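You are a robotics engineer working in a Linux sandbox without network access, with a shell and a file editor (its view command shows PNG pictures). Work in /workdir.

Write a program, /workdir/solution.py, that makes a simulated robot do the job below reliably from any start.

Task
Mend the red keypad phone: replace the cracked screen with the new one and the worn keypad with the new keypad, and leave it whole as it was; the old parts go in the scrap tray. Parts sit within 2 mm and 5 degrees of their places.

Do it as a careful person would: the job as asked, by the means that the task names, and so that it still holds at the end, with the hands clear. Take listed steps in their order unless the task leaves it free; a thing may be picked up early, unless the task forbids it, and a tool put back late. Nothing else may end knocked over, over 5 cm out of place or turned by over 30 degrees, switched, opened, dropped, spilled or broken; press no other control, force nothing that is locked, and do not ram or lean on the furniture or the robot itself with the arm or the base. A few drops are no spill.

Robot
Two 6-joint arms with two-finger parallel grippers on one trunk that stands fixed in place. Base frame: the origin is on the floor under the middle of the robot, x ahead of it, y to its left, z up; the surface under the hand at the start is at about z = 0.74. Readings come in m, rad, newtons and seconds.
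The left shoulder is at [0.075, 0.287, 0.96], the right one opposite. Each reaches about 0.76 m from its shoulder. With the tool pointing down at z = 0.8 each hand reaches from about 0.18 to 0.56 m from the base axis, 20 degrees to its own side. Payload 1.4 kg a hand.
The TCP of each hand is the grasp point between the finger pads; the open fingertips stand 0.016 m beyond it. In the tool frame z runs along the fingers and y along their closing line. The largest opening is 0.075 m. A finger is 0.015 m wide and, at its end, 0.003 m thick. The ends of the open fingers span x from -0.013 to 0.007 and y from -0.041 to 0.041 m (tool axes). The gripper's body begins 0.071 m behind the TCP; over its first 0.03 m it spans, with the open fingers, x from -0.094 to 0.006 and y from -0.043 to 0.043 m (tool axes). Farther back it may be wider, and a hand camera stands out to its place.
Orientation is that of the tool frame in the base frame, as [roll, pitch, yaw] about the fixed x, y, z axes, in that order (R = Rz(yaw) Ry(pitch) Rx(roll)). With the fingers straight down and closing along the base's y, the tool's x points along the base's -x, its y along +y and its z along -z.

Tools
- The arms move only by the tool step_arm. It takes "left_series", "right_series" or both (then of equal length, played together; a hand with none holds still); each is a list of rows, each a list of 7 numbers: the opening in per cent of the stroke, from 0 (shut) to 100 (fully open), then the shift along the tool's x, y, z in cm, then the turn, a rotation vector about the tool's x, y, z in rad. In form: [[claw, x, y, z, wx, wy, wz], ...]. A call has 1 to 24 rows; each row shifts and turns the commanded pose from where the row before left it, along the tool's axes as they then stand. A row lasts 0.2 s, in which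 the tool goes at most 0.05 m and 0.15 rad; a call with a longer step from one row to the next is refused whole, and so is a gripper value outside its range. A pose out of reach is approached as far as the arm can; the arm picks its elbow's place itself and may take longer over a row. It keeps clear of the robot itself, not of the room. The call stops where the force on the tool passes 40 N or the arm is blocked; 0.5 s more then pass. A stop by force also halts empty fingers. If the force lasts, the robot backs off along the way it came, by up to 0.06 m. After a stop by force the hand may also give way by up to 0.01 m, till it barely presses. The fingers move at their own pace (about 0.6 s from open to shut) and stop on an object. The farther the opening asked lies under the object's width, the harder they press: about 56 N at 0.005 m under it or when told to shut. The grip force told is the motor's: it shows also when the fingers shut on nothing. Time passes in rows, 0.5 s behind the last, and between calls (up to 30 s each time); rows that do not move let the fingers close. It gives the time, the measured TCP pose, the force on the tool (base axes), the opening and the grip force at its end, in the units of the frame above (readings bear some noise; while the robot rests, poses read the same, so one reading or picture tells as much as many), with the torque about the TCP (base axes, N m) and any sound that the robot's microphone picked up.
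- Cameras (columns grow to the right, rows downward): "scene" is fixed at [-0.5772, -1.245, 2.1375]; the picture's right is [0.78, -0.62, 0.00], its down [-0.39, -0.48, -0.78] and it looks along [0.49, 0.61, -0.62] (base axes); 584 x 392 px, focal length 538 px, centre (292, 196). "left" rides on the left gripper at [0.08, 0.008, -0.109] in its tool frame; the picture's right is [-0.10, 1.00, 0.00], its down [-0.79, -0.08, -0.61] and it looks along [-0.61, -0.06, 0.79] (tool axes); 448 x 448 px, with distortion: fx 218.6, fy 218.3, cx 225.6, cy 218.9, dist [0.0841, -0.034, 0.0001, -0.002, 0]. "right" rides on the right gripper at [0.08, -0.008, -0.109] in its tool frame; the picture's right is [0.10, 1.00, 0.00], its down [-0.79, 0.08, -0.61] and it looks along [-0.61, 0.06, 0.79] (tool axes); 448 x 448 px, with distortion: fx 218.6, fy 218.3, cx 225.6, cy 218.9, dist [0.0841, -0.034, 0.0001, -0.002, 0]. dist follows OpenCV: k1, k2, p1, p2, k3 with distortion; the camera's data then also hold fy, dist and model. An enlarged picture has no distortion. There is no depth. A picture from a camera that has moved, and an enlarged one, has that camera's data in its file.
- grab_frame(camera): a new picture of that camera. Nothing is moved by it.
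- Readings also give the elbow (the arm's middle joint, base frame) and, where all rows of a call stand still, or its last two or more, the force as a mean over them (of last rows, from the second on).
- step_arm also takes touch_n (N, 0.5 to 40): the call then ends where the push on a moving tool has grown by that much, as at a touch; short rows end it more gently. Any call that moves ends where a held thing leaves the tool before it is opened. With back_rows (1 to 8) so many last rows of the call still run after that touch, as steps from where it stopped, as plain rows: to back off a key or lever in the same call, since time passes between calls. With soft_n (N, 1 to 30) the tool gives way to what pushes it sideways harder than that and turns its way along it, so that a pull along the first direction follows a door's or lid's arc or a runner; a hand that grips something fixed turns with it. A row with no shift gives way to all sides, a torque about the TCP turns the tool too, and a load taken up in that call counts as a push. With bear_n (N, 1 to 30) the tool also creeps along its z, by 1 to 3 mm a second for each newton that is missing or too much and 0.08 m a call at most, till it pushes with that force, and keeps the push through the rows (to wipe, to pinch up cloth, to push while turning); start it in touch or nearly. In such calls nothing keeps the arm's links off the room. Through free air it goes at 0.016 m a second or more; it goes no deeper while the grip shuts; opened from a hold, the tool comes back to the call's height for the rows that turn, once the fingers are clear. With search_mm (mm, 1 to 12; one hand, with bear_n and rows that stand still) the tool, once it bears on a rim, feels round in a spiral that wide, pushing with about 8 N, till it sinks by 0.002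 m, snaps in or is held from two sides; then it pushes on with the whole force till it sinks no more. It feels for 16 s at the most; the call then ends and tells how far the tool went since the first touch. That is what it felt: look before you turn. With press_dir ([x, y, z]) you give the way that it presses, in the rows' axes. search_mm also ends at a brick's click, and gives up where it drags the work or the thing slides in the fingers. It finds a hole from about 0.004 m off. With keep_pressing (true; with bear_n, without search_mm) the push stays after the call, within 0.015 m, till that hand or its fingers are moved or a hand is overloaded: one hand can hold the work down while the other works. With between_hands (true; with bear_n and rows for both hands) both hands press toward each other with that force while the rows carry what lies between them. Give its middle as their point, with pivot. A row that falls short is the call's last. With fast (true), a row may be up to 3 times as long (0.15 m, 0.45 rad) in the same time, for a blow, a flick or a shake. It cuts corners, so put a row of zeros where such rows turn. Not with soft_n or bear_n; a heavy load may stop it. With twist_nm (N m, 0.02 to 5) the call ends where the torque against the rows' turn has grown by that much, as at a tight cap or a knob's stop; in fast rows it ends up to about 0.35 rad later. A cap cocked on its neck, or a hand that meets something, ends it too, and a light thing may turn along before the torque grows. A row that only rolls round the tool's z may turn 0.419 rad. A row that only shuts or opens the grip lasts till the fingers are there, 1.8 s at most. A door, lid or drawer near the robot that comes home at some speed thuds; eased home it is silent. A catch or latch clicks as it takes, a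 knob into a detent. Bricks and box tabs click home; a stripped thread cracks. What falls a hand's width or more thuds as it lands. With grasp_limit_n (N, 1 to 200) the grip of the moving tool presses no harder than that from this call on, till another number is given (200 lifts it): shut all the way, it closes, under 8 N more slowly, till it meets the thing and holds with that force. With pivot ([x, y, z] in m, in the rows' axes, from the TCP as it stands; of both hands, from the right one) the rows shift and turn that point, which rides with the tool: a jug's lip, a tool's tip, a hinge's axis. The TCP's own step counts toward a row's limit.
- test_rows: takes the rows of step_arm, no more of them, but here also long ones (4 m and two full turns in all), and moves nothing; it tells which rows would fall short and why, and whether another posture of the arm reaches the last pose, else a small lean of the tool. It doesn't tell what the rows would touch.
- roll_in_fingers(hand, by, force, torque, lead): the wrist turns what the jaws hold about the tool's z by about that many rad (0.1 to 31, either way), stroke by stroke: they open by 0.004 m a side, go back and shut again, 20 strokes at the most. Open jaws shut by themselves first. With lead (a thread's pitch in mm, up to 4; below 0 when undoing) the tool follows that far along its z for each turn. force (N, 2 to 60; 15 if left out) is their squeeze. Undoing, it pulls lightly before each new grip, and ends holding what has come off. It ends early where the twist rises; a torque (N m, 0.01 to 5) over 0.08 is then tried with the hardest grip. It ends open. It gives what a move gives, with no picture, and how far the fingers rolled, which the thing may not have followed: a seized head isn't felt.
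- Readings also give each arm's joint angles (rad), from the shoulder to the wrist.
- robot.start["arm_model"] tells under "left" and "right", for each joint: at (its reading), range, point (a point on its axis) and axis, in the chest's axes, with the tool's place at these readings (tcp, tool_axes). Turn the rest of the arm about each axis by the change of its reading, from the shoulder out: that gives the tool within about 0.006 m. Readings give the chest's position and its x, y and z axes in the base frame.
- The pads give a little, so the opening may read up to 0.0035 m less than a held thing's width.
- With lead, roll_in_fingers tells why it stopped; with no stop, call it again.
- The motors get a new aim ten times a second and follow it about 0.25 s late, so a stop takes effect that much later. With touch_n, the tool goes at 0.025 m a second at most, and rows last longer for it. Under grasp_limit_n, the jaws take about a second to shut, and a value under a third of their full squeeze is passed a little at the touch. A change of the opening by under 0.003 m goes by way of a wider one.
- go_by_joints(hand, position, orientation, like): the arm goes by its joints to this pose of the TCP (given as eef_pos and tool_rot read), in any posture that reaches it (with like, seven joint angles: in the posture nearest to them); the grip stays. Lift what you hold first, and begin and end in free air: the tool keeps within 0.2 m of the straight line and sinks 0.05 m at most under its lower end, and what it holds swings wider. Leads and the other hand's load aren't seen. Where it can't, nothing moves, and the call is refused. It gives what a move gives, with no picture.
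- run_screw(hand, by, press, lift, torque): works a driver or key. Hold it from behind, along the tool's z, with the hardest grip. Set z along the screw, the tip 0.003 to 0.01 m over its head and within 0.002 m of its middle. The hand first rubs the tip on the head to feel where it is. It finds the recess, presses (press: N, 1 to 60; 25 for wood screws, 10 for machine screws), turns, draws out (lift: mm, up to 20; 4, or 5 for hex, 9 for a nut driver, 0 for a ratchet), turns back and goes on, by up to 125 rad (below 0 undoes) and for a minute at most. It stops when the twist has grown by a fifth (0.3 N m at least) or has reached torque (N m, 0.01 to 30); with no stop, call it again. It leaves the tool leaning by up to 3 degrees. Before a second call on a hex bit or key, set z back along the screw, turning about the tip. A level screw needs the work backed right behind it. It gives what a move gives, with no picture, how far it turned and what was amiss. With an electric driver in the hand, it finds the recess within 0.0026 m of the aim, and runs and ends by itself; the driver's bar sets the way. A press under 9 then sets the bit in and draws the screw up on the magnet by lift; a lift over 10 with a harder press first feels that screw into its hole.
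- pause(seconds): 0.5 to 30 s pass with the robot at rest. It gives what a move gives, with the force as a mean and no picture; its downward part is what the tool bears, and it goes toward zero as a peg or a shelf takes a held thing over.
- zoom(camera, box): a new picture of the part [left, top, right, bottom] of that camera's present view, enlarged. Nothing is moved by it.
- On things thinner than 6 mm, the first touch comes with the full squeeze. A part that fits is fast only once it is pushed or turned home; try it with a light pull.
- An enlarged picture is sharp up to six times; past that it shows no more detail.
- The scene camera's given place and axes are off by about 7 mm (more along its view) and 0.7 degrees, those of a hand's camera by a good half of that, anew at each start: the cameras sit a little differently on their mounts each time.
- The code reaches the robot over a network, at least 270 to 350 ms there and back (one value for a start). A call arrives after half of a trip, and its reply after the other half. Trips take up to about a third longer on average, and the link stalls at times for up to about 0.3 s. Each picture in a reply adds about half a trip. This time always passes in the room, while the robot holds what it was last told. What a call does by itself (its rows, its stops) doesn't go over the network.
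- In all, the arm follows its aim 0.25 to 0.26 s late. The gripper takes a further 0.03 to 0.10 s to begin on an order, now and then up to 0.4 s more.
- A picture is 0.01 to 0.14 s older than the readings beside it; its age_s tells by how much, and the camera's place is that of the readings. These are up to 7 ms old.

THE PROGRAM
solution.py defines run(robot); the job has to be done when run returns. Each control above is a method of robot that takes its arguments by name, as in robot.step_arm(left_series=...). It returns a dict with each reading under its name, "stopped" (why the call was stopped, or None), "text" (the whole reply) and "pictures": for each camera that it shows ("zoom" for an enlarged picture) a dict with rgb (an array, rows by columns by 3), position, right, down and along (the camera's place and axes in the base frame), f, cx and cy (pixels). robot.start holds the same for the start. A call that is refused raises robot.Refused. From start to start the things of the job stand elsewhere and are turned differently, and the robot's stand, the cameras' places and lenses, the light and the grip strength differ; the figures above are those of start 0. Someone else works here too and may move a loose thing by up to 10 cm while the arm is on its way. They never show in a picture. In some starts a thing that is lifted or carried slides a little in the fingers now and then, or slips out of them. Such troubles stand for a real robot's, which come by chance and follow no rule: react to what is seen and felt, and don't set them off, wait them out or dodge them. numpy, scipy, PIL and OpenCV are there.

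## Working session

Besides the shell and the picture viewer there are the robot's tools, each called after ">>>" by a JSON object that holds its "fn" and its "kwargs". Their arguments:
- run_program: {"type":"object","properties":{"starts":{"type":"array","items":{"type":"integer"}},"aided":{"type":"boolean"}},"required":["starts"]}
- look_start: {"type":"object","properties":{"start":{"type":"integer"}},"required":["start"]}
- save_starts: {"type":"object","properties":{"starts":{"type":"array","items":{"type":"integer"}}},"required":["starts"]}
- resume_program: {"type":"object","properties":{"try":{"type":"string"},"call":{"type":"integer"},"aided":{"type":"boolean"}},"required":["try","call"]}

Start 0 reads:
t: 0.0
left_eef_pos: [0.2502, 0.1036, 1.0211]
left_tool_rot: [-3.112, 0.0, 3.128]
left_wrist_force: [-0.9, -0.6, 0.2]
left_moment: [-0.01, -0.02, -0.03]
left_opening: 0.075
left_grip_force: 0.1
left_joint angles: [0.686, 0.122, 0.0, 1.532, 1.47, 1.548, 0.674]
left_elbow: [0.101, 0.267, 1.222]
right_eef_pos: [0.3049, -0.1349, 0.9576]
right_tool_rot: [3.117, 0.004, -3.137]
right_wrist_force: [0.4, -0.1, -0.7]
right_moment: [0.01, 0.0, -0.01]
right_opening: 0.075
right_grip_force: 0.0
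right_joint angles: [0.51, 0.22, 0.0, 1.667, 1.239, 1.55, 0.504]
right_elbow: [0.1279, -0.2621, 1.218]
chest position: [-0.0001, 0.0, 0.96]
chest axes: [[1.0, -0.0004, 0.0], [0.0004, 1.0, 0.0], [0.0, 0.0, 1.0]]
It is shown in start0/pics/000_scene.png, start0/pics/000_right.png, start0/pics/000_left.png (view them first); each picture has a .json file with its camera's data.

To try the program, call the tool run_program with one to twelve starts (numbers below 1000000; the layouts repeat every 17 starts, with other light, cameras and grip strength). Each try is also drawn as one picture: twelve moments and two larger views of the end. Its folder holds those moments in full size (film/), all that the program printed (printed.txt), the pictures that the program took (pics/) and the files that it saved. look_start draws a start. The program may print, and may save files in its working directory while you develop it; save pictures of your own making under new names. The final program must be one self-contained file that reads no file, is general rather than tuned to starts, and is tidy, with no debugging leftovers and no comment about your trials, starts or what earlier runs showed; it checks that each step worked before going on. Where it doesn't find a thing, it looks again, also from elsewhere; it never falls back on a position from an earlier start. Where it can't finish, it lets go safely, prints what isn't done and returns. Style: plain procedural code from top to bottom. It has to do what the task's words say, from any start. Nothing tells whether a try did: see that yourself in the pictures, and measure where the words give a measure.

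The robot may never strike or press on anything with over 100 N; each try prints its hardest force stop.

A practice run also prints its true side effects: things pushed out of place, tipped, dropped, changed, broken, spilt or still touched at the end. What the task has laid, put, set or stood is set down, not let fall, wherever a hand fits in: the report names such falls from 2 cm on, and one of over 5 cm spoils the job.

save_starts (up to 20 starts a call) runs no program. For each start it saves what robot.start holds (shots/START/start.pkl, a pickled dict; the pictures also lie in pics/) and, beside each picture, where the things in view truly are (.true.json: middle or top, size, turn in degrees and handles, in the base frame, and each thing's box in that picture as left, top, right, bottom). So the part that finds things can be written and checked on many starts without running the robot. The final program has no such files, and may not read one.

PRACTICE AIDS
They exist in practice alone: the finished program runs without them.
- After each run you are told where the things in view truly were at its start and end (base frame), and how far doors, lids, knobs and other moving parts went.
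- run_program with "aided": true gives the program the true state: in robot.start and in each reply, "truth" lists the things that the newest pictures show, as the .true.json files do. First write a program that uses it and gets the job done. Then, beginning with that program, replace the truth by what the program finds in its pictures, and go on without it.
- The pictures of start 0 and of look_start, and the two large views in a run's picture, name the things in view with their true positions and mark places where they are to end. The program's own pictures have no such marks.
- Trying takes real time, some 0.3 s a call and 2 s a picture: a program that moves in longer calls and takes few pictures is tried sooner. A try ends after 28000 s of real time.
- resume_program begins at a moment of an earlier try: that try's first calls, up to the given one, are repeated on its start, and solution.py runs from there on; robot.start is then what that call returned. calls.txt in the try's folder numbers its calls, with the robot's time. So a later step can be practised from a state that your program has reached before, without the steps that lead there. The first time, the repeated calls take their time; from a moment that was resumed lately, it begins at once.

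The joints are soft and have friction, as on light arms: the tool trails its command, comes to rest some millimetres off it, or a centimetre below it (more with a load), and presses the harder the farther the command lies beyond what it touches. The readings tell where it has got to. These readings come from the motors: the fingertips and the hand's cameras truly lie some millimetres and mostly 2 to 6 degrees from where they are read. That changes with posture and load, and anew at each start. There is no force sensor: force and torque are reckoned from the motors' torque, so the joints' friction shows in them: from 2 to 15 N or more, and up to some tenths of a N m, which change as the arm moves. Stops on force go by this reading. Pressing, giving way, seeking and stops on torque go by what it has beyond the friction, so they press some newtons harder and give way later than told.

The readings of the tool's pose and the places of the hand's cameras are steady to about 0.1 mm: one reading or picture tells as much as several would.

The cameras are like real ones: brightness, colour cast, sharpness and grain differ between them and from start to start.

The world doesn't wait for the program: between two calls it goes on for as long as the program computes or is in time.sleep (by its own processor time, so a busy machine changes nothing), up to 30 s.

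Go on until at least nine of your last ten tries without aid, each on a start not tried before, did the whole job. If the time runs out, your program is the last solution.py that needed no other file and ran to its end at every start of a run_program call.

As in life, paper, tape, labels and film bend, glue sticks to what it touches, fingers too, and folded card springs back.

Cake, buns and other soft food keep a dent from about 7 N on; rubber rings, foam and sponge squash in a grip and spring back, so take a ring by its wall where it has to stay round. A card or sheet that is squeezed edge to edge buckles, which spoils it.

```bash
cd /workdir; ls -laR . | head -50; cat start0/pics/*.json; nproc; free -g; python3 -c "import cv2, scipy, numpy; print(cv2.__version__, scipy.__version__, numpy.__version__)"
```

```text
.:
total 16
drwxr-xr-x  4 agent agent 4096 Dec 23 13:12 .
drwxr-xr-x 22 root  root  4096 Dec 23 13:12 ..
drwxr-xr-x  2 agent agent 4096 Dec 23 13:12 pics
drwxr-xr-x  3 agent agent 4096 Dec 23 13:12 start0

./pics:
total 8
drwxr-xr-x 2 agent agent 4096 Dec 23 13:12 .
drwxr-xr-x 4 agent agent 4096 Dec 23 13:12 ..

./start0:
total 12
drwxr-xr-x 3 agent agent 4096 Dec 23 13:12 .
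drwxr-xr-x 4 agent agent 4096 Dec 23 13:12 ..
drwxr-xr-x 2 agent agent 4096 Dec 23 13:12 pics

./start0/pics:
total 848
drwxr-xr-x 2 agent agent   4096 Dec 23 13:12 .
drwxr-xr-x 3 agent agent   4096 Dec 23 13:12 ..
-rw-r--r-- 1 agent agent    275 Jan  1  1970 000_left.json
-rw-r--r-- 1 agent agent 234085 Jan  1  1970 000_left.png
-rw-r--r-- 1 agent agent    274 Jan  1  1970 000_right.json
-rw-r--r-- 1 agent agent 271349 Jan  1  1970 000_right.png
-rw-r--r-- 1 agent agent    197 Jan  1  1970 000_scene.json
-rw-r--r-- 1 agent agent 335763 Jan  1  1970 000_scene.png
{"position": [0.1703, 0.1147, 1.1304], "right": [0.1124, 0.9932, -0.0299], "down": [0.7862, -0.0704, 0.614], "along": [0.6078, -0.0925, -0.7887], "f": 218.6, "cx": 225.6, "cy": 218.9, "fy": 218.3, "dist": [0.0841, -0.034, 0.0001, -0.002, 0], "model": "radial", "age_s": 0.04}{"position": [0.2256, -0.146, 1.0666], "right": [-0.1017, 0.9945, 0.0241], "down": [0.7847, 0.0653, 0.6165], "along": [0.6116, 0.0816, -0.787], "f": 218.6, "cx": 225.6, "cy": 218.9, "fy": 218.3, "dist": [0.0841, -0.034, 0.0001, -0.002, 0], "model": "radial", "age_s": 0.024}{"position": [-0.5772, -1.245, 2.1375], "right": [0.7821, -0.6231, 0.0], "down": [-0.3863, -0.4849, -0.7846], "along": [0.4889, 0.6137, -0.62], "f": 538.5, "cx": 292.0, "cy": 196.0, "age_s": 0.085}2
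               total        used        free      shared  buff/cache   available
Mem:               3           0           3           0           0           3
Swap:              0           0           0
4.12.0 1.16.1 2.3.5
```

View /workdir/start0/pics/000_scene.png

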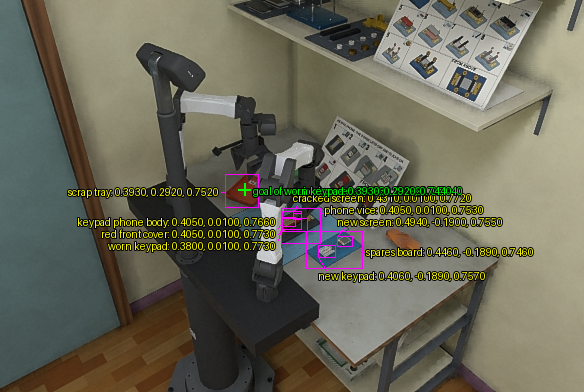

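View /workdir/start0/pics/000_right.png

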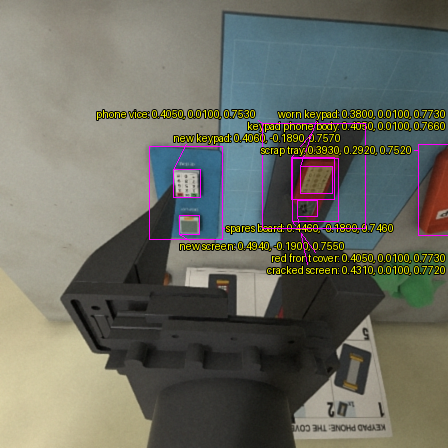

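View /workdir/start0/pics/000_left.png

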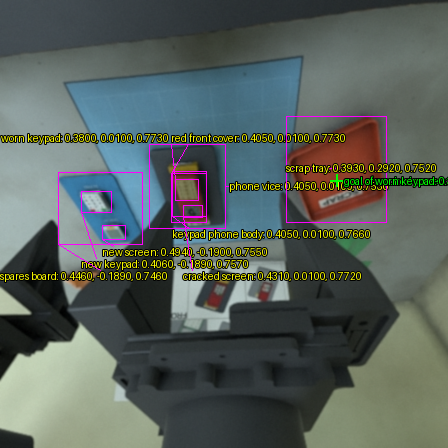

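>>> {"fn": "save_starts", "kwargs": {"starts": [0,1,2,3,4,5,6,7,8,9,10,11,12,13,14,15,16]}}

```text
shots/0: start.pkl, pics/000_scene.true.json, pics/000_right.true.json, pics/000_left.true.json
shots/1: start.pkl, pics/000_scene.true.json, pics/000_right.true.json, pics/000_left.true.json
shots/2: start.pkl, pics/000_scene.true.json, pics/000_right.true.json, pics/000_left.true.json
shots/3: start.pkl, pics/000_scene.true.json, pics/000_right.true.json, pics/000_left.true.json
shots/4: start.pkl, pics/000_scene.true.json, pics/000_right.true.json, pics/000_left.true.json
shots/5: start.pkl, pics/000_scene.true.json, pics/000_right.true.json, pics/000_left.true.json
shots/6: start.pkl, pics/000_scene.true.json, pics/000_right.true.json, pics/000_left.true.json
shots/7: start.pkl, pics/000_scene.true.json, pics/000_right.true.json, pics/000_left.true.json
shots/8: start.pkl, pics/000_scene.true.json, pics/000_right.true.json, pics/000_left.true.json
shots/9: start.pkl, pics/000_scene.true.json, pics/000_right.true.json, pics/000_left.true.json
shots/10: start.pkl, pics/000_scene.true.json, pics/000_right.true.json, pics/000_left.true.json
shots/11: start.pkl, pics/000_scene.true.json, pics/000_right.true.json, pics/000_left.true.json
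shots/12: start.pkl, pics/000_scene.true.json, pics/000_right.true.json, pics/000_left.true.json
shots/13: start.pkl, pics/000_scene.true.json, pics/000_right.true.json, pics/000_left.true.json
shots/14: start.pkl, pics/000_scene.true.json, pics/000_right.true.json, pics/000_left.true.json
shots/15: start.pkl, pics/000_scene.true.json, pics/000_right.true.json, pics/000_left.true.json
shots/16: start.pkl, pics/000_scene.true.json, pics/000_right.true.json, pics/000_left.true.json
```

```bash
cd /workdir; cat > solution.py <<'E'
import numpy as np
def run(robot):
    s = robot.start
    print(s.keys())
    print(s['text'])
    print(s['arm_model'])
    r = robot.zoom(camera="scene", box=[315,115,415,215])
    print(r['text']); print({k:(v if k!='rgb' else v.shape) for k,v in r['pictures']['zoom'].items()})
    r = robot.zoom(camera="scene", box=[270,190,370,280])
    r = robot.zoom(camera="right", box=[265,125,375,235])
    print(r['text']); print({k:(v if k!='rgb' else v.shape) for k,v in r['pictures']['zoom'].items()})
    r = robot.zoom(camera="right", box=[135,140,240,245])
    r = robot.zoom(camera="left", box=[140,140,235,235])
    r = robot.zoom(camera="left", box=[160,230,300,370])
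    r = robot.zoom(camera="scene", box=[370,0,550,120])
E
```

```text
(no output)
```

>>> {"fn": "run_program", "kwargs": {"starts": [0], "aided": true}}

```text
start 0: the program ran to its end; ended at 4 s after 7 calls; force stops 0; side effects: none; picture: runs/002_start0/film.png
truly, at the start (base frame, m): new screen middle [0.494, -0.19, 0.755], turned -90.0 degrees; new keypad middle [0.406, -0.189, 0.757], turned -90.0 degrees; keypad phone body middle [0.405, 0.01, 0.766], turned -90.0 degrees; red front cover middle [0.405, 0.01, 0.773], turned -90.0 degrees; cracked screen middle [0.431, 0.01, 0.772], turned -90.0 degrees; worn keypad middle [0.38, 0.01, 0.773], turned -90.0 degrees; mend scrap top [0.393, 0.292, 0.744], turned -67.0 degrees; spares board middle [0.446, -0.189, 0.746], turned -90.0 degrees; phone vice middle [0.405, 0.01, 0.753], turned -90.0 degrees; scrap tray middle [0.393, 0.292, 0.752], turned -67.0 degrees
truly, at the end (base frame, m): new screen middle [0.494, -0.19, 0.755], turned -90.0 degrees; new keypad middle [0.406, -0.189, 0.757], turned -90.0 degrees; keypad phone body middle [0.405, 0.01, 0.766], turned -90.0 degrees; red front cover middle [0.405, 0.01, 0.773], turned -90.0 degrees; cracked screen middle [0.431, 0.01, 0.772], turned -90.0 degrees; worn keypad middle [0.38, 0.01, 0.773], turned -90.0 degrees; mend scrap top [0.393, 0.292, 0.744], turned -67.0 degrees; spares board middle [0.446, -0.189, 0.746], turned -90.0 degrees; phone vice middle [0.405, 0.01, 0.753], turned -90.0 degrees; scrap tray middle [0.393, 0.292, 0.752], turned -67.0 degrees
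t_tool_rot: [3.117, 0.004, -3.137]
right_wrist_force: [0.4, -0.1, -0.7]
right_moment: [0.01, 0.0, -0.01]
right_opening: 0.075
right_grip_force: 0.0
right_joint angles: [0.51, 0.22, 0.0, 1.667, 1.239, 1.55, 0.504]
right_elbow: [0.1279, -0.2621, 1.218]
chest position: [-0.0001, 0.0, 0.96]
chest axes: [[1.0, -0.0004, 0.0], [0.0004, 1.0, 0.0], [0.0, 0.0, 1.0]]
{'left': {'at': [0.68626, 0.12252, 0.0, 1.53222, 1.46887, 1.54741, 0.67352], 'range': [[-2.58309, 3.01942], [-1.53589, 2.05949], [0.0, 0.0], [0.03491, 3.05433], [-1.53589, 1.53589], [0.03491, 3.10669], [-2.05949, 2.05949]], 'point': [[0.06, 0.3, -0.0409], [0.0755, 0.2873, 0.0], [0.0755, 0.2873, 0.0], [0.1004, 0.2669, 0.262], [0.2932, 0.109, 0.3013], [0.3248, 0.0831, 0.228], [0.2942, 0.1071, 0.192]], 'axis': [[0.0, 0.0, -1.0], [0.6337, 0.7736, 0.0], [0.0, 0.0, 0.0], [0.6337, 0.7736, 0.0], [0.6337, 0.7736, 0.0], [0.7735, -0.6336, 0.018], [0.0009, 0.0295, 0.9996]], 'slides': [False, False, False, False, False, False, False], 'tcp': [0.2501, 0.1038, 0.0611], 'tool_axes': [[-0.9999, 0.013, 0.0005], [0.0129, 0.9995, -0.0295], [-0.0009, -0.0295, -0.9996]]}, 'right': {'at': [0.50929, 0.22078, 0.0, 1.66749, 1.23849, 1.55038, 0.5037], 'range': [[-2.58309, 3.01942], [-1.53589, 2.05949], [0.0, 0.0], [0.03491, 3.05433], [-1.53589, 1.53589], [0.03491, 3.10669], [-2.05949, 2.05949]], 'point': [[0.06, -0.3, -0.0409], [0.0774, -0.2902, 0.0], [0.0774, -0.2902, 0.0], [0.1279, -0.262, 0.2576], [0.3475, -0.1394, 0.2381], [0.3829, -0.1197, 0.1647], [0.3485, -0.138, 0.1288]], 'axis': [[0.0, 0.0, 1.0], [-0.4876, 0.8731, 0.0], [0.0, 0.0, 0.0], [-0.4876, 0.8731, 0.0], [-0.4876, 0.8731, 0.0], [-0.873, -0.4875, -0.0148], [0.0029, 0.0251, -0.9997]], 'slides': [False, False, False, False, False, False, False], 'tcp': [0.3049, -0.135, -0.0023], 'tool_axes':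 [[-1.0, -0.0057, -0.0031], [-0.0058, 0.9997, 0.0251], [0.0029, 0.0251, -0.9997]]}}
3.92 times; it has an f, cx and cy of its own
{'position': array([-0.5772, -1.245 ,  2.1375]), 'right': array([ 0.7821, -0.6231,  0.    ]), 'down': array([-0.3863, -0.4849, -0.7846]), 'along': array([ 0.4889,  0.6137, -0.62  ]), 'f': 2110.9, 'cx': 5.8, 'cy': 317.5, 'age_s': 0.095, 'rgb': (392, 584, 3)}
4.12 times; it has an f, cx and cy of its own
{'position': array([ 0.2257, -0.146 ,  1.0666]), 'right': array([-0.1016,  0.9945,  0.0247]), 'down': array([0.7847, 0.0649, 0.6165]), 'along': array([ 0.6116,  0.082 , -0.7869]), 'f': 900.6, 'cx': -155.9, 'cy': 381.6, 'age_s': 0.047, 'rgb': (448, 448, 3)}
```

```bash
cd /workdir; ls -R runs | head -60; head -c 1500 runs/002_start0/printed.txt; cat shots/0/pics/000_left.true.json; cat runs/002_start0/calls.txt
```

```text
runs:
002_start0

runs/002_start0:
calls.txt
film
film.png
pics
printed.txt
solution.py

runs/002_start0/film:
00_0s.png
01_0s.png
02_0s.png
03_0s.png
04_0s.png
05_0s.png
06_4s.png
07_4s.png
08_4s.png
09_4s.png
10_4s.png
11_4s.png

runs/002_start0/pics:
000_left.json
000_left.png
000_right.json
000_right.png
000_scene.json
000_scene.png
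001_zoom.json
001_zoom.png
002_zoom.json
002_zoom.png
003_zoom.json
003_zoom.png
004_zoom.json
004_zoom.png
005_zoom.json
005_zoom.png
006_zoom.json
006_zoom.png
007_zoom.json
007_zoom.png
dict_keys(['stopped', 'text', 't', 'left_eef_pos', 'left_tool_rot', 'left_wrist_force', 'left_moment', 'left_opening', 'left_grip_force', 'left_joint angles', 'left_elbow', 'right_eef_pos', 'right_tool_rot', 'right_wrist_force', 'right_moment', 'right_opening', 'right_grip_force', 'right_joint angles', 'right_elbow', 'chest position', 'chest axes', 'truth', 'pictures', 'arm_model'])
t: 0.0
left_eef_pos: [0.2502, 0.1036, 1.0211]
left_tool_rot: [-3.112, 0.0, 3.128]
left_wrist_force: [-0.9, -0.6, 0.2]
left_moment: [-0.01, -0.02, -0.03]
left_opening: 0.075
left_grip_force: 0.1
left_joint angles: [0.686, 0.122, 0.0, 1.532, 1.47, 1.548, 0.674]
left_elbow: [0.101, 0.267, 1.222]
right_eef_pos: [0.3049, -0.1349, 0.9576]
right_tool_rot: [3.117, 0.004, -3.137]
right_wrist_force: [0.4, -0.1, -0.7]
right_moment: [0.01, 0.0, -0.01]
right_opening: 0.075
right_grip_force: 0.0
right_joint angles: [0.51, 0.22, 0.0, 1.667, 1.239, 1.55, 0.504]
right_elbow: [0.1279, -0.2621, 1.218]
chest position: [-0.0001, 0.0, 0.96]
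chest axes: [[1.0, -0.0004, 0.0], [0.0004, 1.0, 0.0], [0.0, 0.0, 1.0]]
{'left': {'at': [0.68626, 0.12252, 0.0, 1.53222, 1.46887, 1.54741, 0.67352], 'range': [[-2.58309, 3.01942], [-1.53589, 2.05949], [0.0, 0.0], [0.03491, 3.05433], [-1.53589, 1.53589], [0.03491, 3.10669], [-2.05949, 2.05949]], 'point': [[0.06, 0.3, -0.0409], [0.0755, 0.2873, 0.0], [0.0755, 0.2873, 0.0], [0.1004, 0.2669, 0.262], [0.2932, 0.109, 0.3013], [0.3248, 0.0831, 0.228], [0.2942, 0.1071, 0.192]], 'axis': [[0.0{"time_s": 0.0, "things": [{"name": "new screen", "centre": [0.494, -0.19, 0.755], "size": [0.036, 0.042, 0.005], "yaw": -90.0, "tilt": 0, "foot_top_z": [0.753, 0.758], "box": [102, 225, 125, 239]}, {"name": "new keypad", "centre": [0.406, -0.189, 0.757], "size": [0.04, 0.049, 0.008], "yaw": -90.0, "tilt": 0, "foot_top_z": [0.753, 0.761], "box": [81, 191, 111, 212]}, {"name": "keypad phone body", "centre": [0.405, 0.01, 0.766], "size": [0.048, 0.112, 0.011], "yaw": -90.0, "tilt": 0, "foot_top_z": [0.76, 0.771], "box": [172, 171, 206, 216]}, {"name": "red front cover", "centre": [0.405, 0.01, 0.773], "size": [0.048, 0.112, 0.008], "yaw": -90.0, "tilt": 0, "foot_top_z": [0.769, 0.777], "box": [171, 173, 206, 222]}, {"name": "cracked screen", "centre": [0.431, 0.01, 0.772], "size": [0.036, 0.042, 0.005], "yaw": -90.0, "tilt": 0, "foot_top_z": [0.769, 0.774], "box": [183, 205, 202, 217]}, {"name": "worn keypad", "centre": [0.38, 0.01, 0.773], "size": [0.04, 0.049, 0.008], "yaw": -90.0, "tilt": 0, "foot_top_z": [0.769, 0.778], "box": [175, 179, 198, 200]}, {"name": "mend scrap", "top": [0.393, 0.292, 0.744], "size": [0.134, 0.164], "yaw": -67.0}, {"name": "spares board", "centre": [0.446, -0.189, 0.746], "size": [0.11, 0.19, 0.013], "yaw": -90.0, "tilt": 0, "foot_top_z": [0.74, 0.753], "box": [58,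 172, 142, 244]}, {"name": "phone vice", "centre": [0.405, 0.01, 0.753], "size": [0.12, 0.19, 0.026], "yaw": -90.0, "tilt": 0, "foot_top_z": [0.74, 0.766], "box": [149, 144, 225, 228]}, {"name": "scrap tray", "centre": [0.393, 0.292, 0.752], "size": [0.14, 0.17, 0.025], "yaw": -67.0, "tilt": 0, "foot_top_z": [0.74, 0.765], "box": [286, 116, 386, 222]}]}1 0.2 s zoom
2 0.7 s zoom
3 1.3 s zoom
4 1.9 s zoom
5 2.5 s zoom
6 3.0 s zoom
7 3.6 s zoom
```

```bash
cd /workdir; mkdir -p tmp; cat > mont.py <<'E'
import sys, cv2, numpy as np
# usage: mont.py out cols scale files...
out, cols, sc = sys.argv[1], int(sys.argv[2]), float(sys.argv[3])
ims=[]
for f in sys.argv[4:]:
    im=cv2.imread(f); im=cv2.resize(im,None,fx=sc,fy=sc,interpolation=cv2.INTER_CUBIC if sc>1 else cv2.INTER_AREA)
    cv2.putText(im,'/'.join(f.split('/')[-3::2])[:-4],(2,12),0,0.4,(0,255,255),1)
    ims.append(im)
h=max(i.shape[0] for i in ims); w=max(i.shape[1] for i in ims)
rows=(len(ims)+cols-1)//cols
M=np.zeros((rows*h,cols*w,3),np.uint8)
for k,i in enumerate(ims):
    M[k//cols*h:k//cols*h+i.shape[0],k%cols*w:k%cols*w+i.shape[1]]=i
cv2.imwrite(out,M)
E
P=runs/002_start0/pics; python3 mont.py tmp/a.png 1 2.2 $P/001_zoom.png;  python3 mont.py tmp/b.png 2 1.5 $P/00[3-6]_zoom.png
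```

```text
(no output)
```

View /workdir/tmp/a.png

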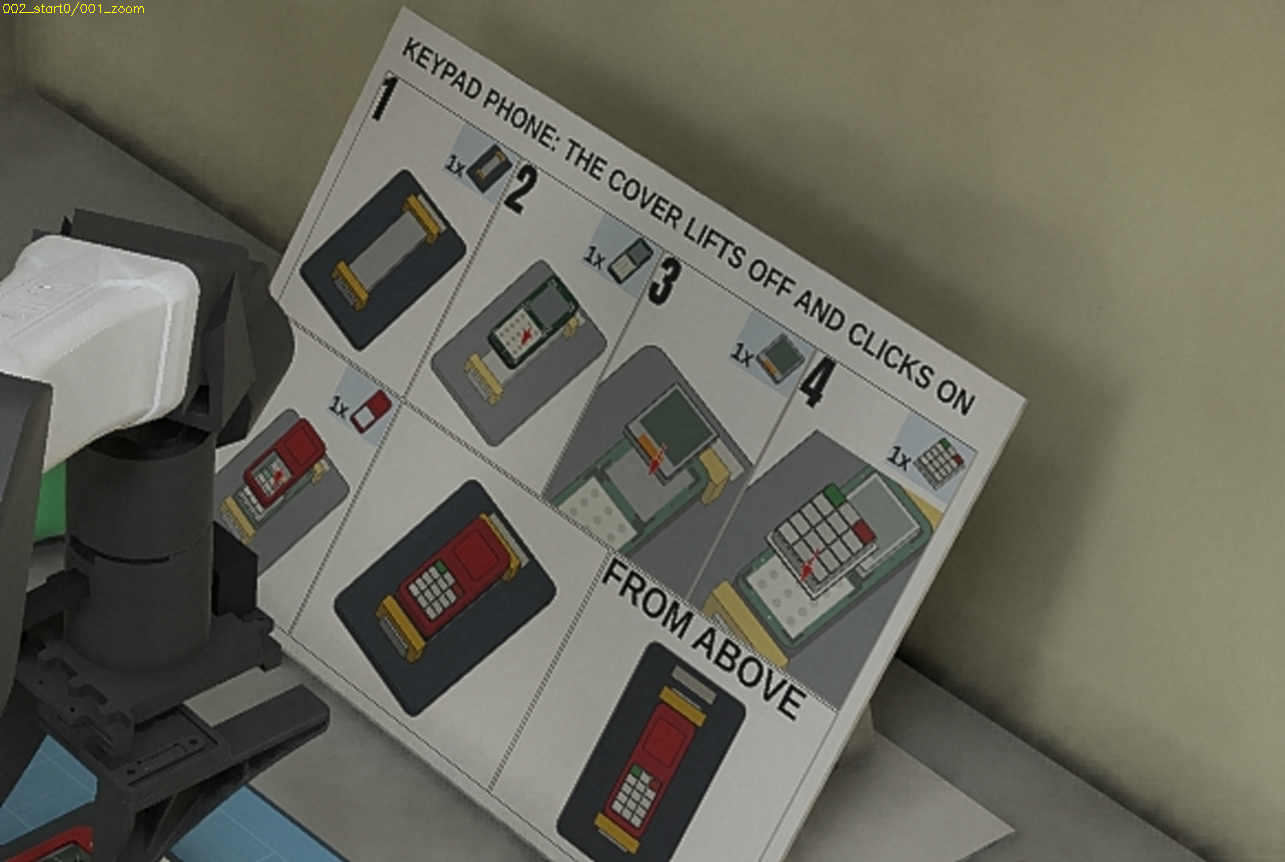

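View /workdir/tmp/b.png

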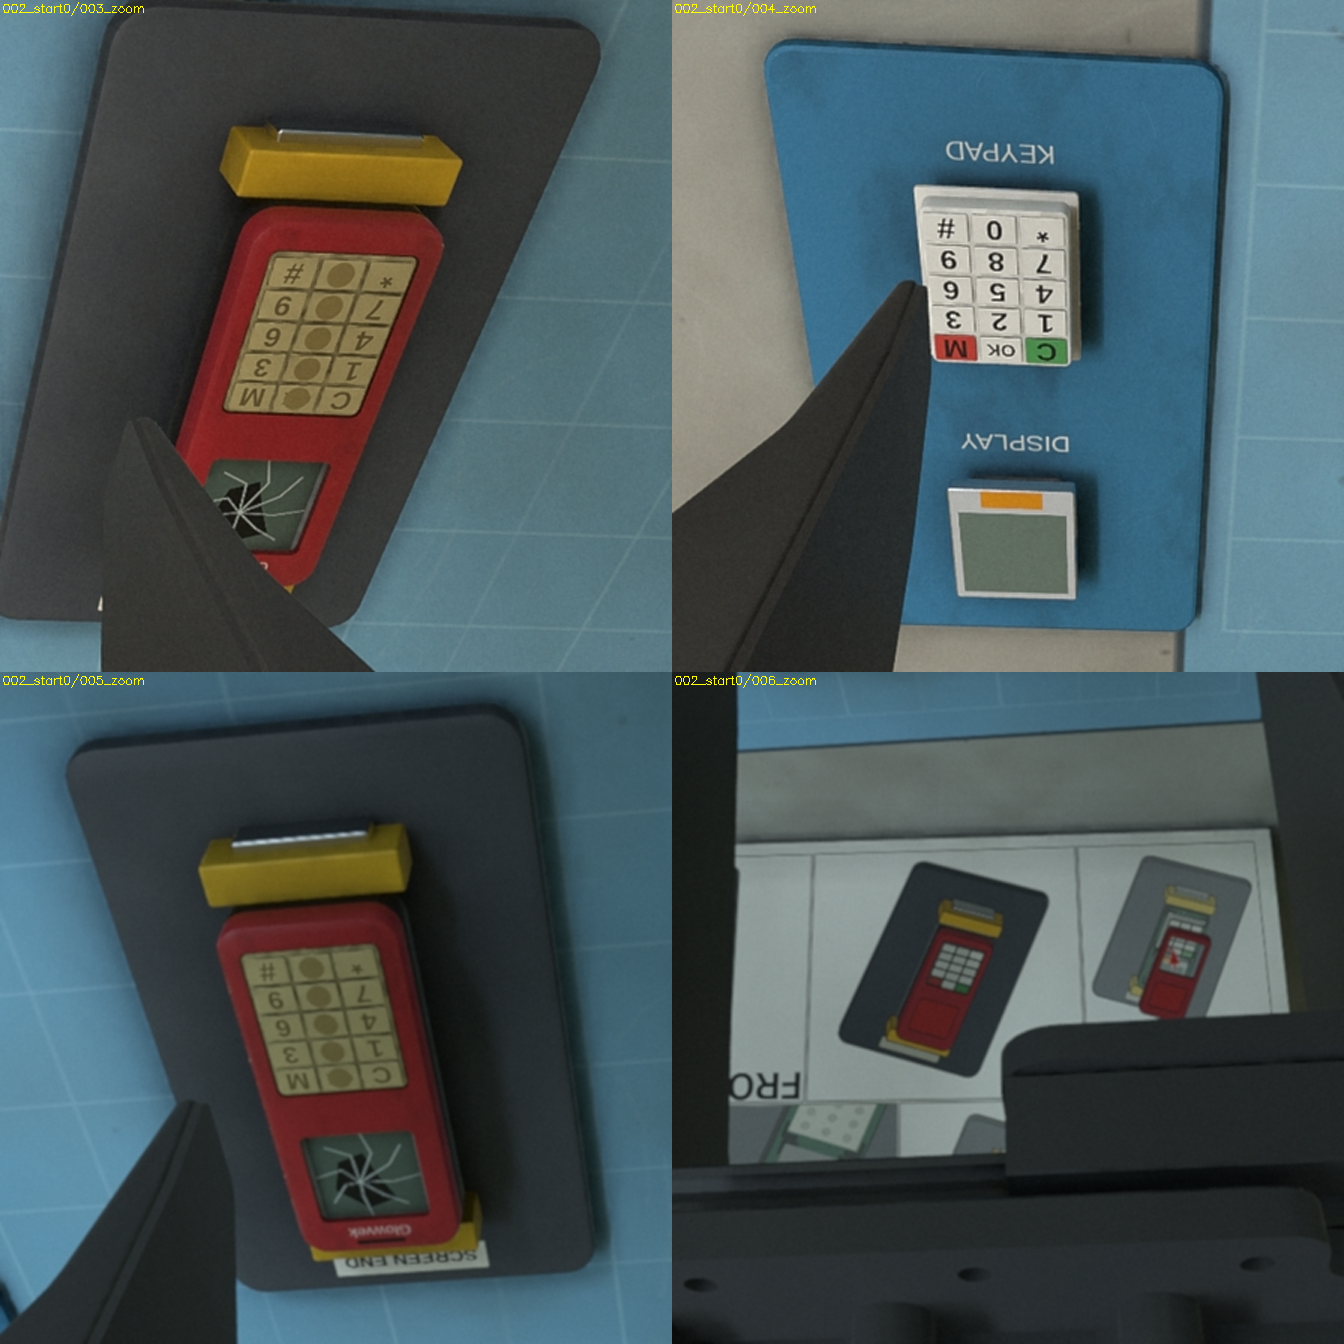

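```bash
cd /workdir; python3 - <<'E'
import json,pickle,numpy as np
for s in range(17):
    T={}
    for c in ('scene','left','right'):
        for t in json.load(open(f'shots/{s}/pics/000_{c}.true.json'))['things']: T[t['name']]=t
    st=pickle.load(open(f'shots/{s}/start.pkl','rb'))
    print(s,' | '.join(f"{n.split()[-1]} {T[n]['centre']} {T[n]['yaw']}" for n in ('keypad phone body','new screen','new keypad','spares board','scrap tray') if n in T), [n for n in T if n not in ('keypad phone body','new screen','new keypad','spares board','scrap tray','red front cover','cracked screen','worn keypad','mend scrap','phone vice')])
    print('    ',st['left_eef_pos'],st['right_eef_pos'],st['chest position'],st['pictures']['scene']['position'], st['pictures']['left']['f'],st['pictures']['right']['f'],st['pictures']['left'].get('dist'))
E
python3 mont.py tmp/a.png 4 0.8 shots/{0..16}/pics/000_scene.png;  python3 mont.py tmp/b.png 5 0.8 shots/{0..16}/pics/000_left.png
```

```text
0 body [0.405, 0.01, 0.766] -90.0 | screen [0.494, -0.19, 0.755] -90.0 | keypad [0.406, -0.189, 0.757] -90.0 | board [0.446, -0.189, 0.746] -90.0 | tray [0.393, 0.292, 0.752] -67.0 []
     [0.2502, 0.1036, 1.0211] [0.3049, -0.1349, 0.9576] [-0.0001, 0.0, 0.96] [-0.5772 -1.245   2.1375] 218.6 218.6 [ 0.0841 -0.034   0.0001 -0.002   0.    ]
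1 body [0.455, -0.04, 0.766] -90.0 | screen [0.537, -0.276, 0.755] -102.0 | keypad [0.451, -0.258, 0.757] -102.0 | board [0.49, -0.266, 0.746] -102.0 | tray [0.448, 0.254, 0.752] -81.0 []
     [0.2583, 0.086, 1.0074] [0.3019, -0.1385, 1.0085] [-0.0, -0.0001, 0.9601] [ 0.181  -0.6193  1.3431] 218.6 218.6 [ 0.0841 -0.034   0.0001 -0.002   0.    ]
2 body [0.455, 0.01, 0.766] -90.0 | screen [0.462, -0.196, 0.755] -59.0 | keypad [0.386, -0.242, 0.757] -59.0 | board [0.421, -0.221, 0.746] -59.0 | tray [0.457, 0.285, 0.752] -81.0 []
     [0.2595, 0.0795, 1.005] [0.2557, -0.4667, 0.9861] [0.0001, -0.0, 0.9601] [-0.0624 -0.7309  1.3547] 218.6 218.6 [ 0.0841 -0.034   0.0001 -0.002   0.    ]
3 body [0.355, 0.06, 0.766] -90.0 | screen [0.436, -0.145, 0.755] -77.0 | keypad [0.35, -0.165, 0.757] -77.0 | board [0.389, -0.156, 0.746] -77.0 | tray [0.342, 0.339, 0.752] -72.0 ['leaflet', 'green cloth', 'orange cloth']
     [0.3518, 0.1832, 0.9569] [0.32, -0.0967, 0.9579] [0.0001, -0.0001, 0.9599] [-0.176  -0.8696  1.242 ] 218.6 218.6 [ 0.0841 -0.034   0.0001 -0.002   0.    ]
4 body [0.355, 0.01, 0.766] -90.0 | screen [0.39, -0.216, 0.755] -106.0 | keypad [0.306, -0.192, 0.757] -106.0 | board [0.344, -0.203, 0.746] -106.0 | tray [0.355, 0.328, 0.752] -114.0 ['green cloth', 'orange cloth', 'leaflet']
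     [0.3065, 0.1324, 0.9573] [0.3081, -0.1225, 0.9832] [-0.0001, 0.0, 0.96] [-0.4968 -1.4481  2.0487] 218.6 218.6 [ 0.0841 -0.034   0.0001 -0.002   0.    ]
5 body [0.355, -0.04, 0.766] -90.0 | screen [0.344, -0.306, 0.755] -124.0 | keypad [0.271, -0.257, 0.757] -124.0 | board [0.304, -0.279, 0.746] -124.0 | tray [0.36, 0.25, 0.752] -110.0 ['leaflet', 'orange cloth']
     [0.2745, 0.035, 0.9914] [0.3331, -0.2121, 0.9857] [-0.0001, -0.0002, 0.9601] [ 0.0925 -0.0583  1.7338] 218.6 218.6 [ 0.0841 -0.034   0.0001 -0.002   0.    ]
6 body [0.355, 0.01, 0.766] -90.0 | screen [0.402, -0.228, 0.755] -106.0 | keypad [0.318, -0.203, 0.757] -106.0 | board [0.356, -0.214, 0.746] -106.0 | tray [0.346, 0.322, 0.752] -106.0 ['leaflet', 'green cloth', 'orange cloth']
     [0.3183, 0.0981, 0.9583] [0.2989, -0.147, 1.0185] [0.0001, 0.0001, 0.9598] [ 0.1435 -0.6125  1.3234] 218.6 218.6 [ 0.0841 -0.034   0.0001 -0.002   0.    ]
7 body [0.455, -0.04, 0.766] -90.0 | screen [0.443, -0.276, 0.755] -76.0 | keypad [0.358, -0.298, 0.757] -76.0 | board [0.396, -0.288, 0.746] -76.0 | tray [0.454, 0.24, 0.752] -98.0 ['orange cloth']
     [0.2598, 0.0761, 1.0125] [0.3562, -0.2522, 0.9569] [0.0001, -0.0, 0.96] [0.0314 0.0514 2.031 ] 218.6 218.6 [ 0.0841 -0.034   0.0001 -0.002   0.    ]
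8 body [0.505, 0.06, 0.766] -90.0 | screen [0.563, -0.121, 0.755] -97.0 | keypad [0.476, -0.11, 0.757] -97.0 | tray [0.498, 0.365, 0.752] -69.0 []
     [0.3266, 0.2248, 0.9927] [0.2757, -0.4407, 0.9555] [-0.0001, 0.0002, 0.9601] [ 0.1323 -0.4985  1.6203] 218.6 218.6 [ 0.0841 -0.034   0.0001 -0.002   0.    ]
9 body [0.405, 0.11, 0.766] -90.0 | screen [0.491, -0.116, 0.755] -123.0 | keypad [0.417, -0.069, 0.757] -123.0 | board [0.45, -0.09, 0.746] -123.0 | tray [0.398, 0.364, 0.752] -93.0 []
     [0.28, 0.1829, 1.0109] [0.2883, -0.414, 0.9555] [0.0001, -0.0002, 0.96] [ 0.0871 -0.1283  1.7546] 218.6 218.6 [ 0.0841 -0.034   0.0001 -0.002   0.    ]
10 body [0.355, -0.09, 0.766] -90.0 | screen [0.422, -0.287, 0.755] -116.0 | keypad [0.343, -0.249, 0.757] -116.0 | board [0.379, -0.267, 0.746] -116.0 | tray [0.355, 0.19, 0.752] -60.0 ['leaflet', 'orange cloth', 'green cloth']
     [0.2751, 0.0184, 0.9589] [0.3352, -0.2542, 0.9565] [-0.0002, -0.0001, 0.9599] [0.1412 0.0527 1.7022] 218.6 218.6 [ 0.0841 -0.034   0.0001 -0.002   0.    ]
11 body [0.455, 0.11, 0.766] -90.0 | screen [0.492, -0.089, 0.755] -59.0 | keypad [0.417, -0.133, 0.757] -59.0 | board [0.451, -0.113, 0.746] -59.0 | tray [0.441, 0.424, 0.752] -90.0 []
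     [0.315, 0.2388, 0.9559] [0.2862, -0.4178, 0.954] [-0.0, -0.0001, 0.9601] [ 0.0155 -0.3197  1.6713] 218.6 218.6 [ 0.0841 -0.034   0.0001 -0.002   0.    ]
12 body [0.455, 0.11, 0.766] -90.0 | screen [0.438, -0.082, 0.755] -106.0 | keypad [0.354, -0.058, 0.757] -106.0 | board [0.392, -0.069, 0.746] -106.0 | tray [0.458, 0.386, 0.752] -91.0 ['leaflet']
     [0.3248, 0.2314, 1.0121] [0.3225, -0.0859, 0.9571] [-0.0001, -0.0001, 0.96] [ 0.2234 -0.6172  1.049 ] 218.6 218.6 [ 0.0841 -0.034   0.0001 -0.002   0.    ]
13 body [0.355, -0.04, 0.766] -90.0 | screen [0.407, -0.269, 0.755] -80.0 | keypad [0.32, -0.284, 0.757] -80.0 | board [0.359, -0.277, 0.746] -80.0 | tray [0.341, 0.273, 0.752] -107.0 ['leaflet', 'green cloth']
     [0.3273, 0.0816, 0.9579] [0.2808, -0.1797, 1.0224] [-0.0001, 0.0, 0.9601] [ 0.0928 -0.775   1.036 ] 218.6 218.6 [ 0.0841 -0.034   0.0001 -0.002   0.    ]
14 body [0.355, -0.04, 0.766] -90.0 | screen [0.346, -0.266, 0.755] -60.0 | keypad [0.27, -0.311, 0.757] -60.0 | board [0.305, -0.29, 0.746] -60.0 | tray [0.358, 0.23, 0.752] -85.0 ['leaflet', 'orange cloth']
     [0.2662, 0.0531, 0.9588] [0.3565, -0.262, 0.9777] [0.0001, 0.0, 0.9599] [ 0.1208 -0.019   1.7392] 218.6 218.6 [ 0.0841 -0.034   0.0001 -0.002   0.    ]
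15 body [0.355, -0.04, 0.766] -90.0 | screen [0.36, -0.285, 0.755] -98.0 | keypad [0.273, -0.273, 0.757] -98.0 | board [0.313, -0.279, 0.746] -98.0 | tray [0.356, 0.276, 0.752] -120.0 ['leaflet', 'green cloth']
     [0.3207, 0.1088, 0.9565] [0.29, -0.1636, 0.9899] [-0.0001, -0.0, 0.9601] [ 0.0916 -0.6022  1.453 ] 218.6 218.6 [ 0.0841 -0.034   0.0001 -0.002   0.    ]
16 body [0.455, 0.01, 0.766] -90.0 | screen [0.521, -0.201, 0.755] -61.0 | keypad [0.445, -0.244, 0.757] -61.0 | board [0.48, -0.224, 0.746] -61.0 | tray [0.45, 0.314, 0.752] -94.0 ['orange cloth']
     [0.3221, 0.0936, 0.9576] [0.3562, -0.1752, 0.9573] [-0.0001, 0.0, 0.9599] [ 0.2556 -0.0041  1.7155] 218.6 218.6 [ 0.0841 -0.034   0.0001 -0.002   0.    ]
```

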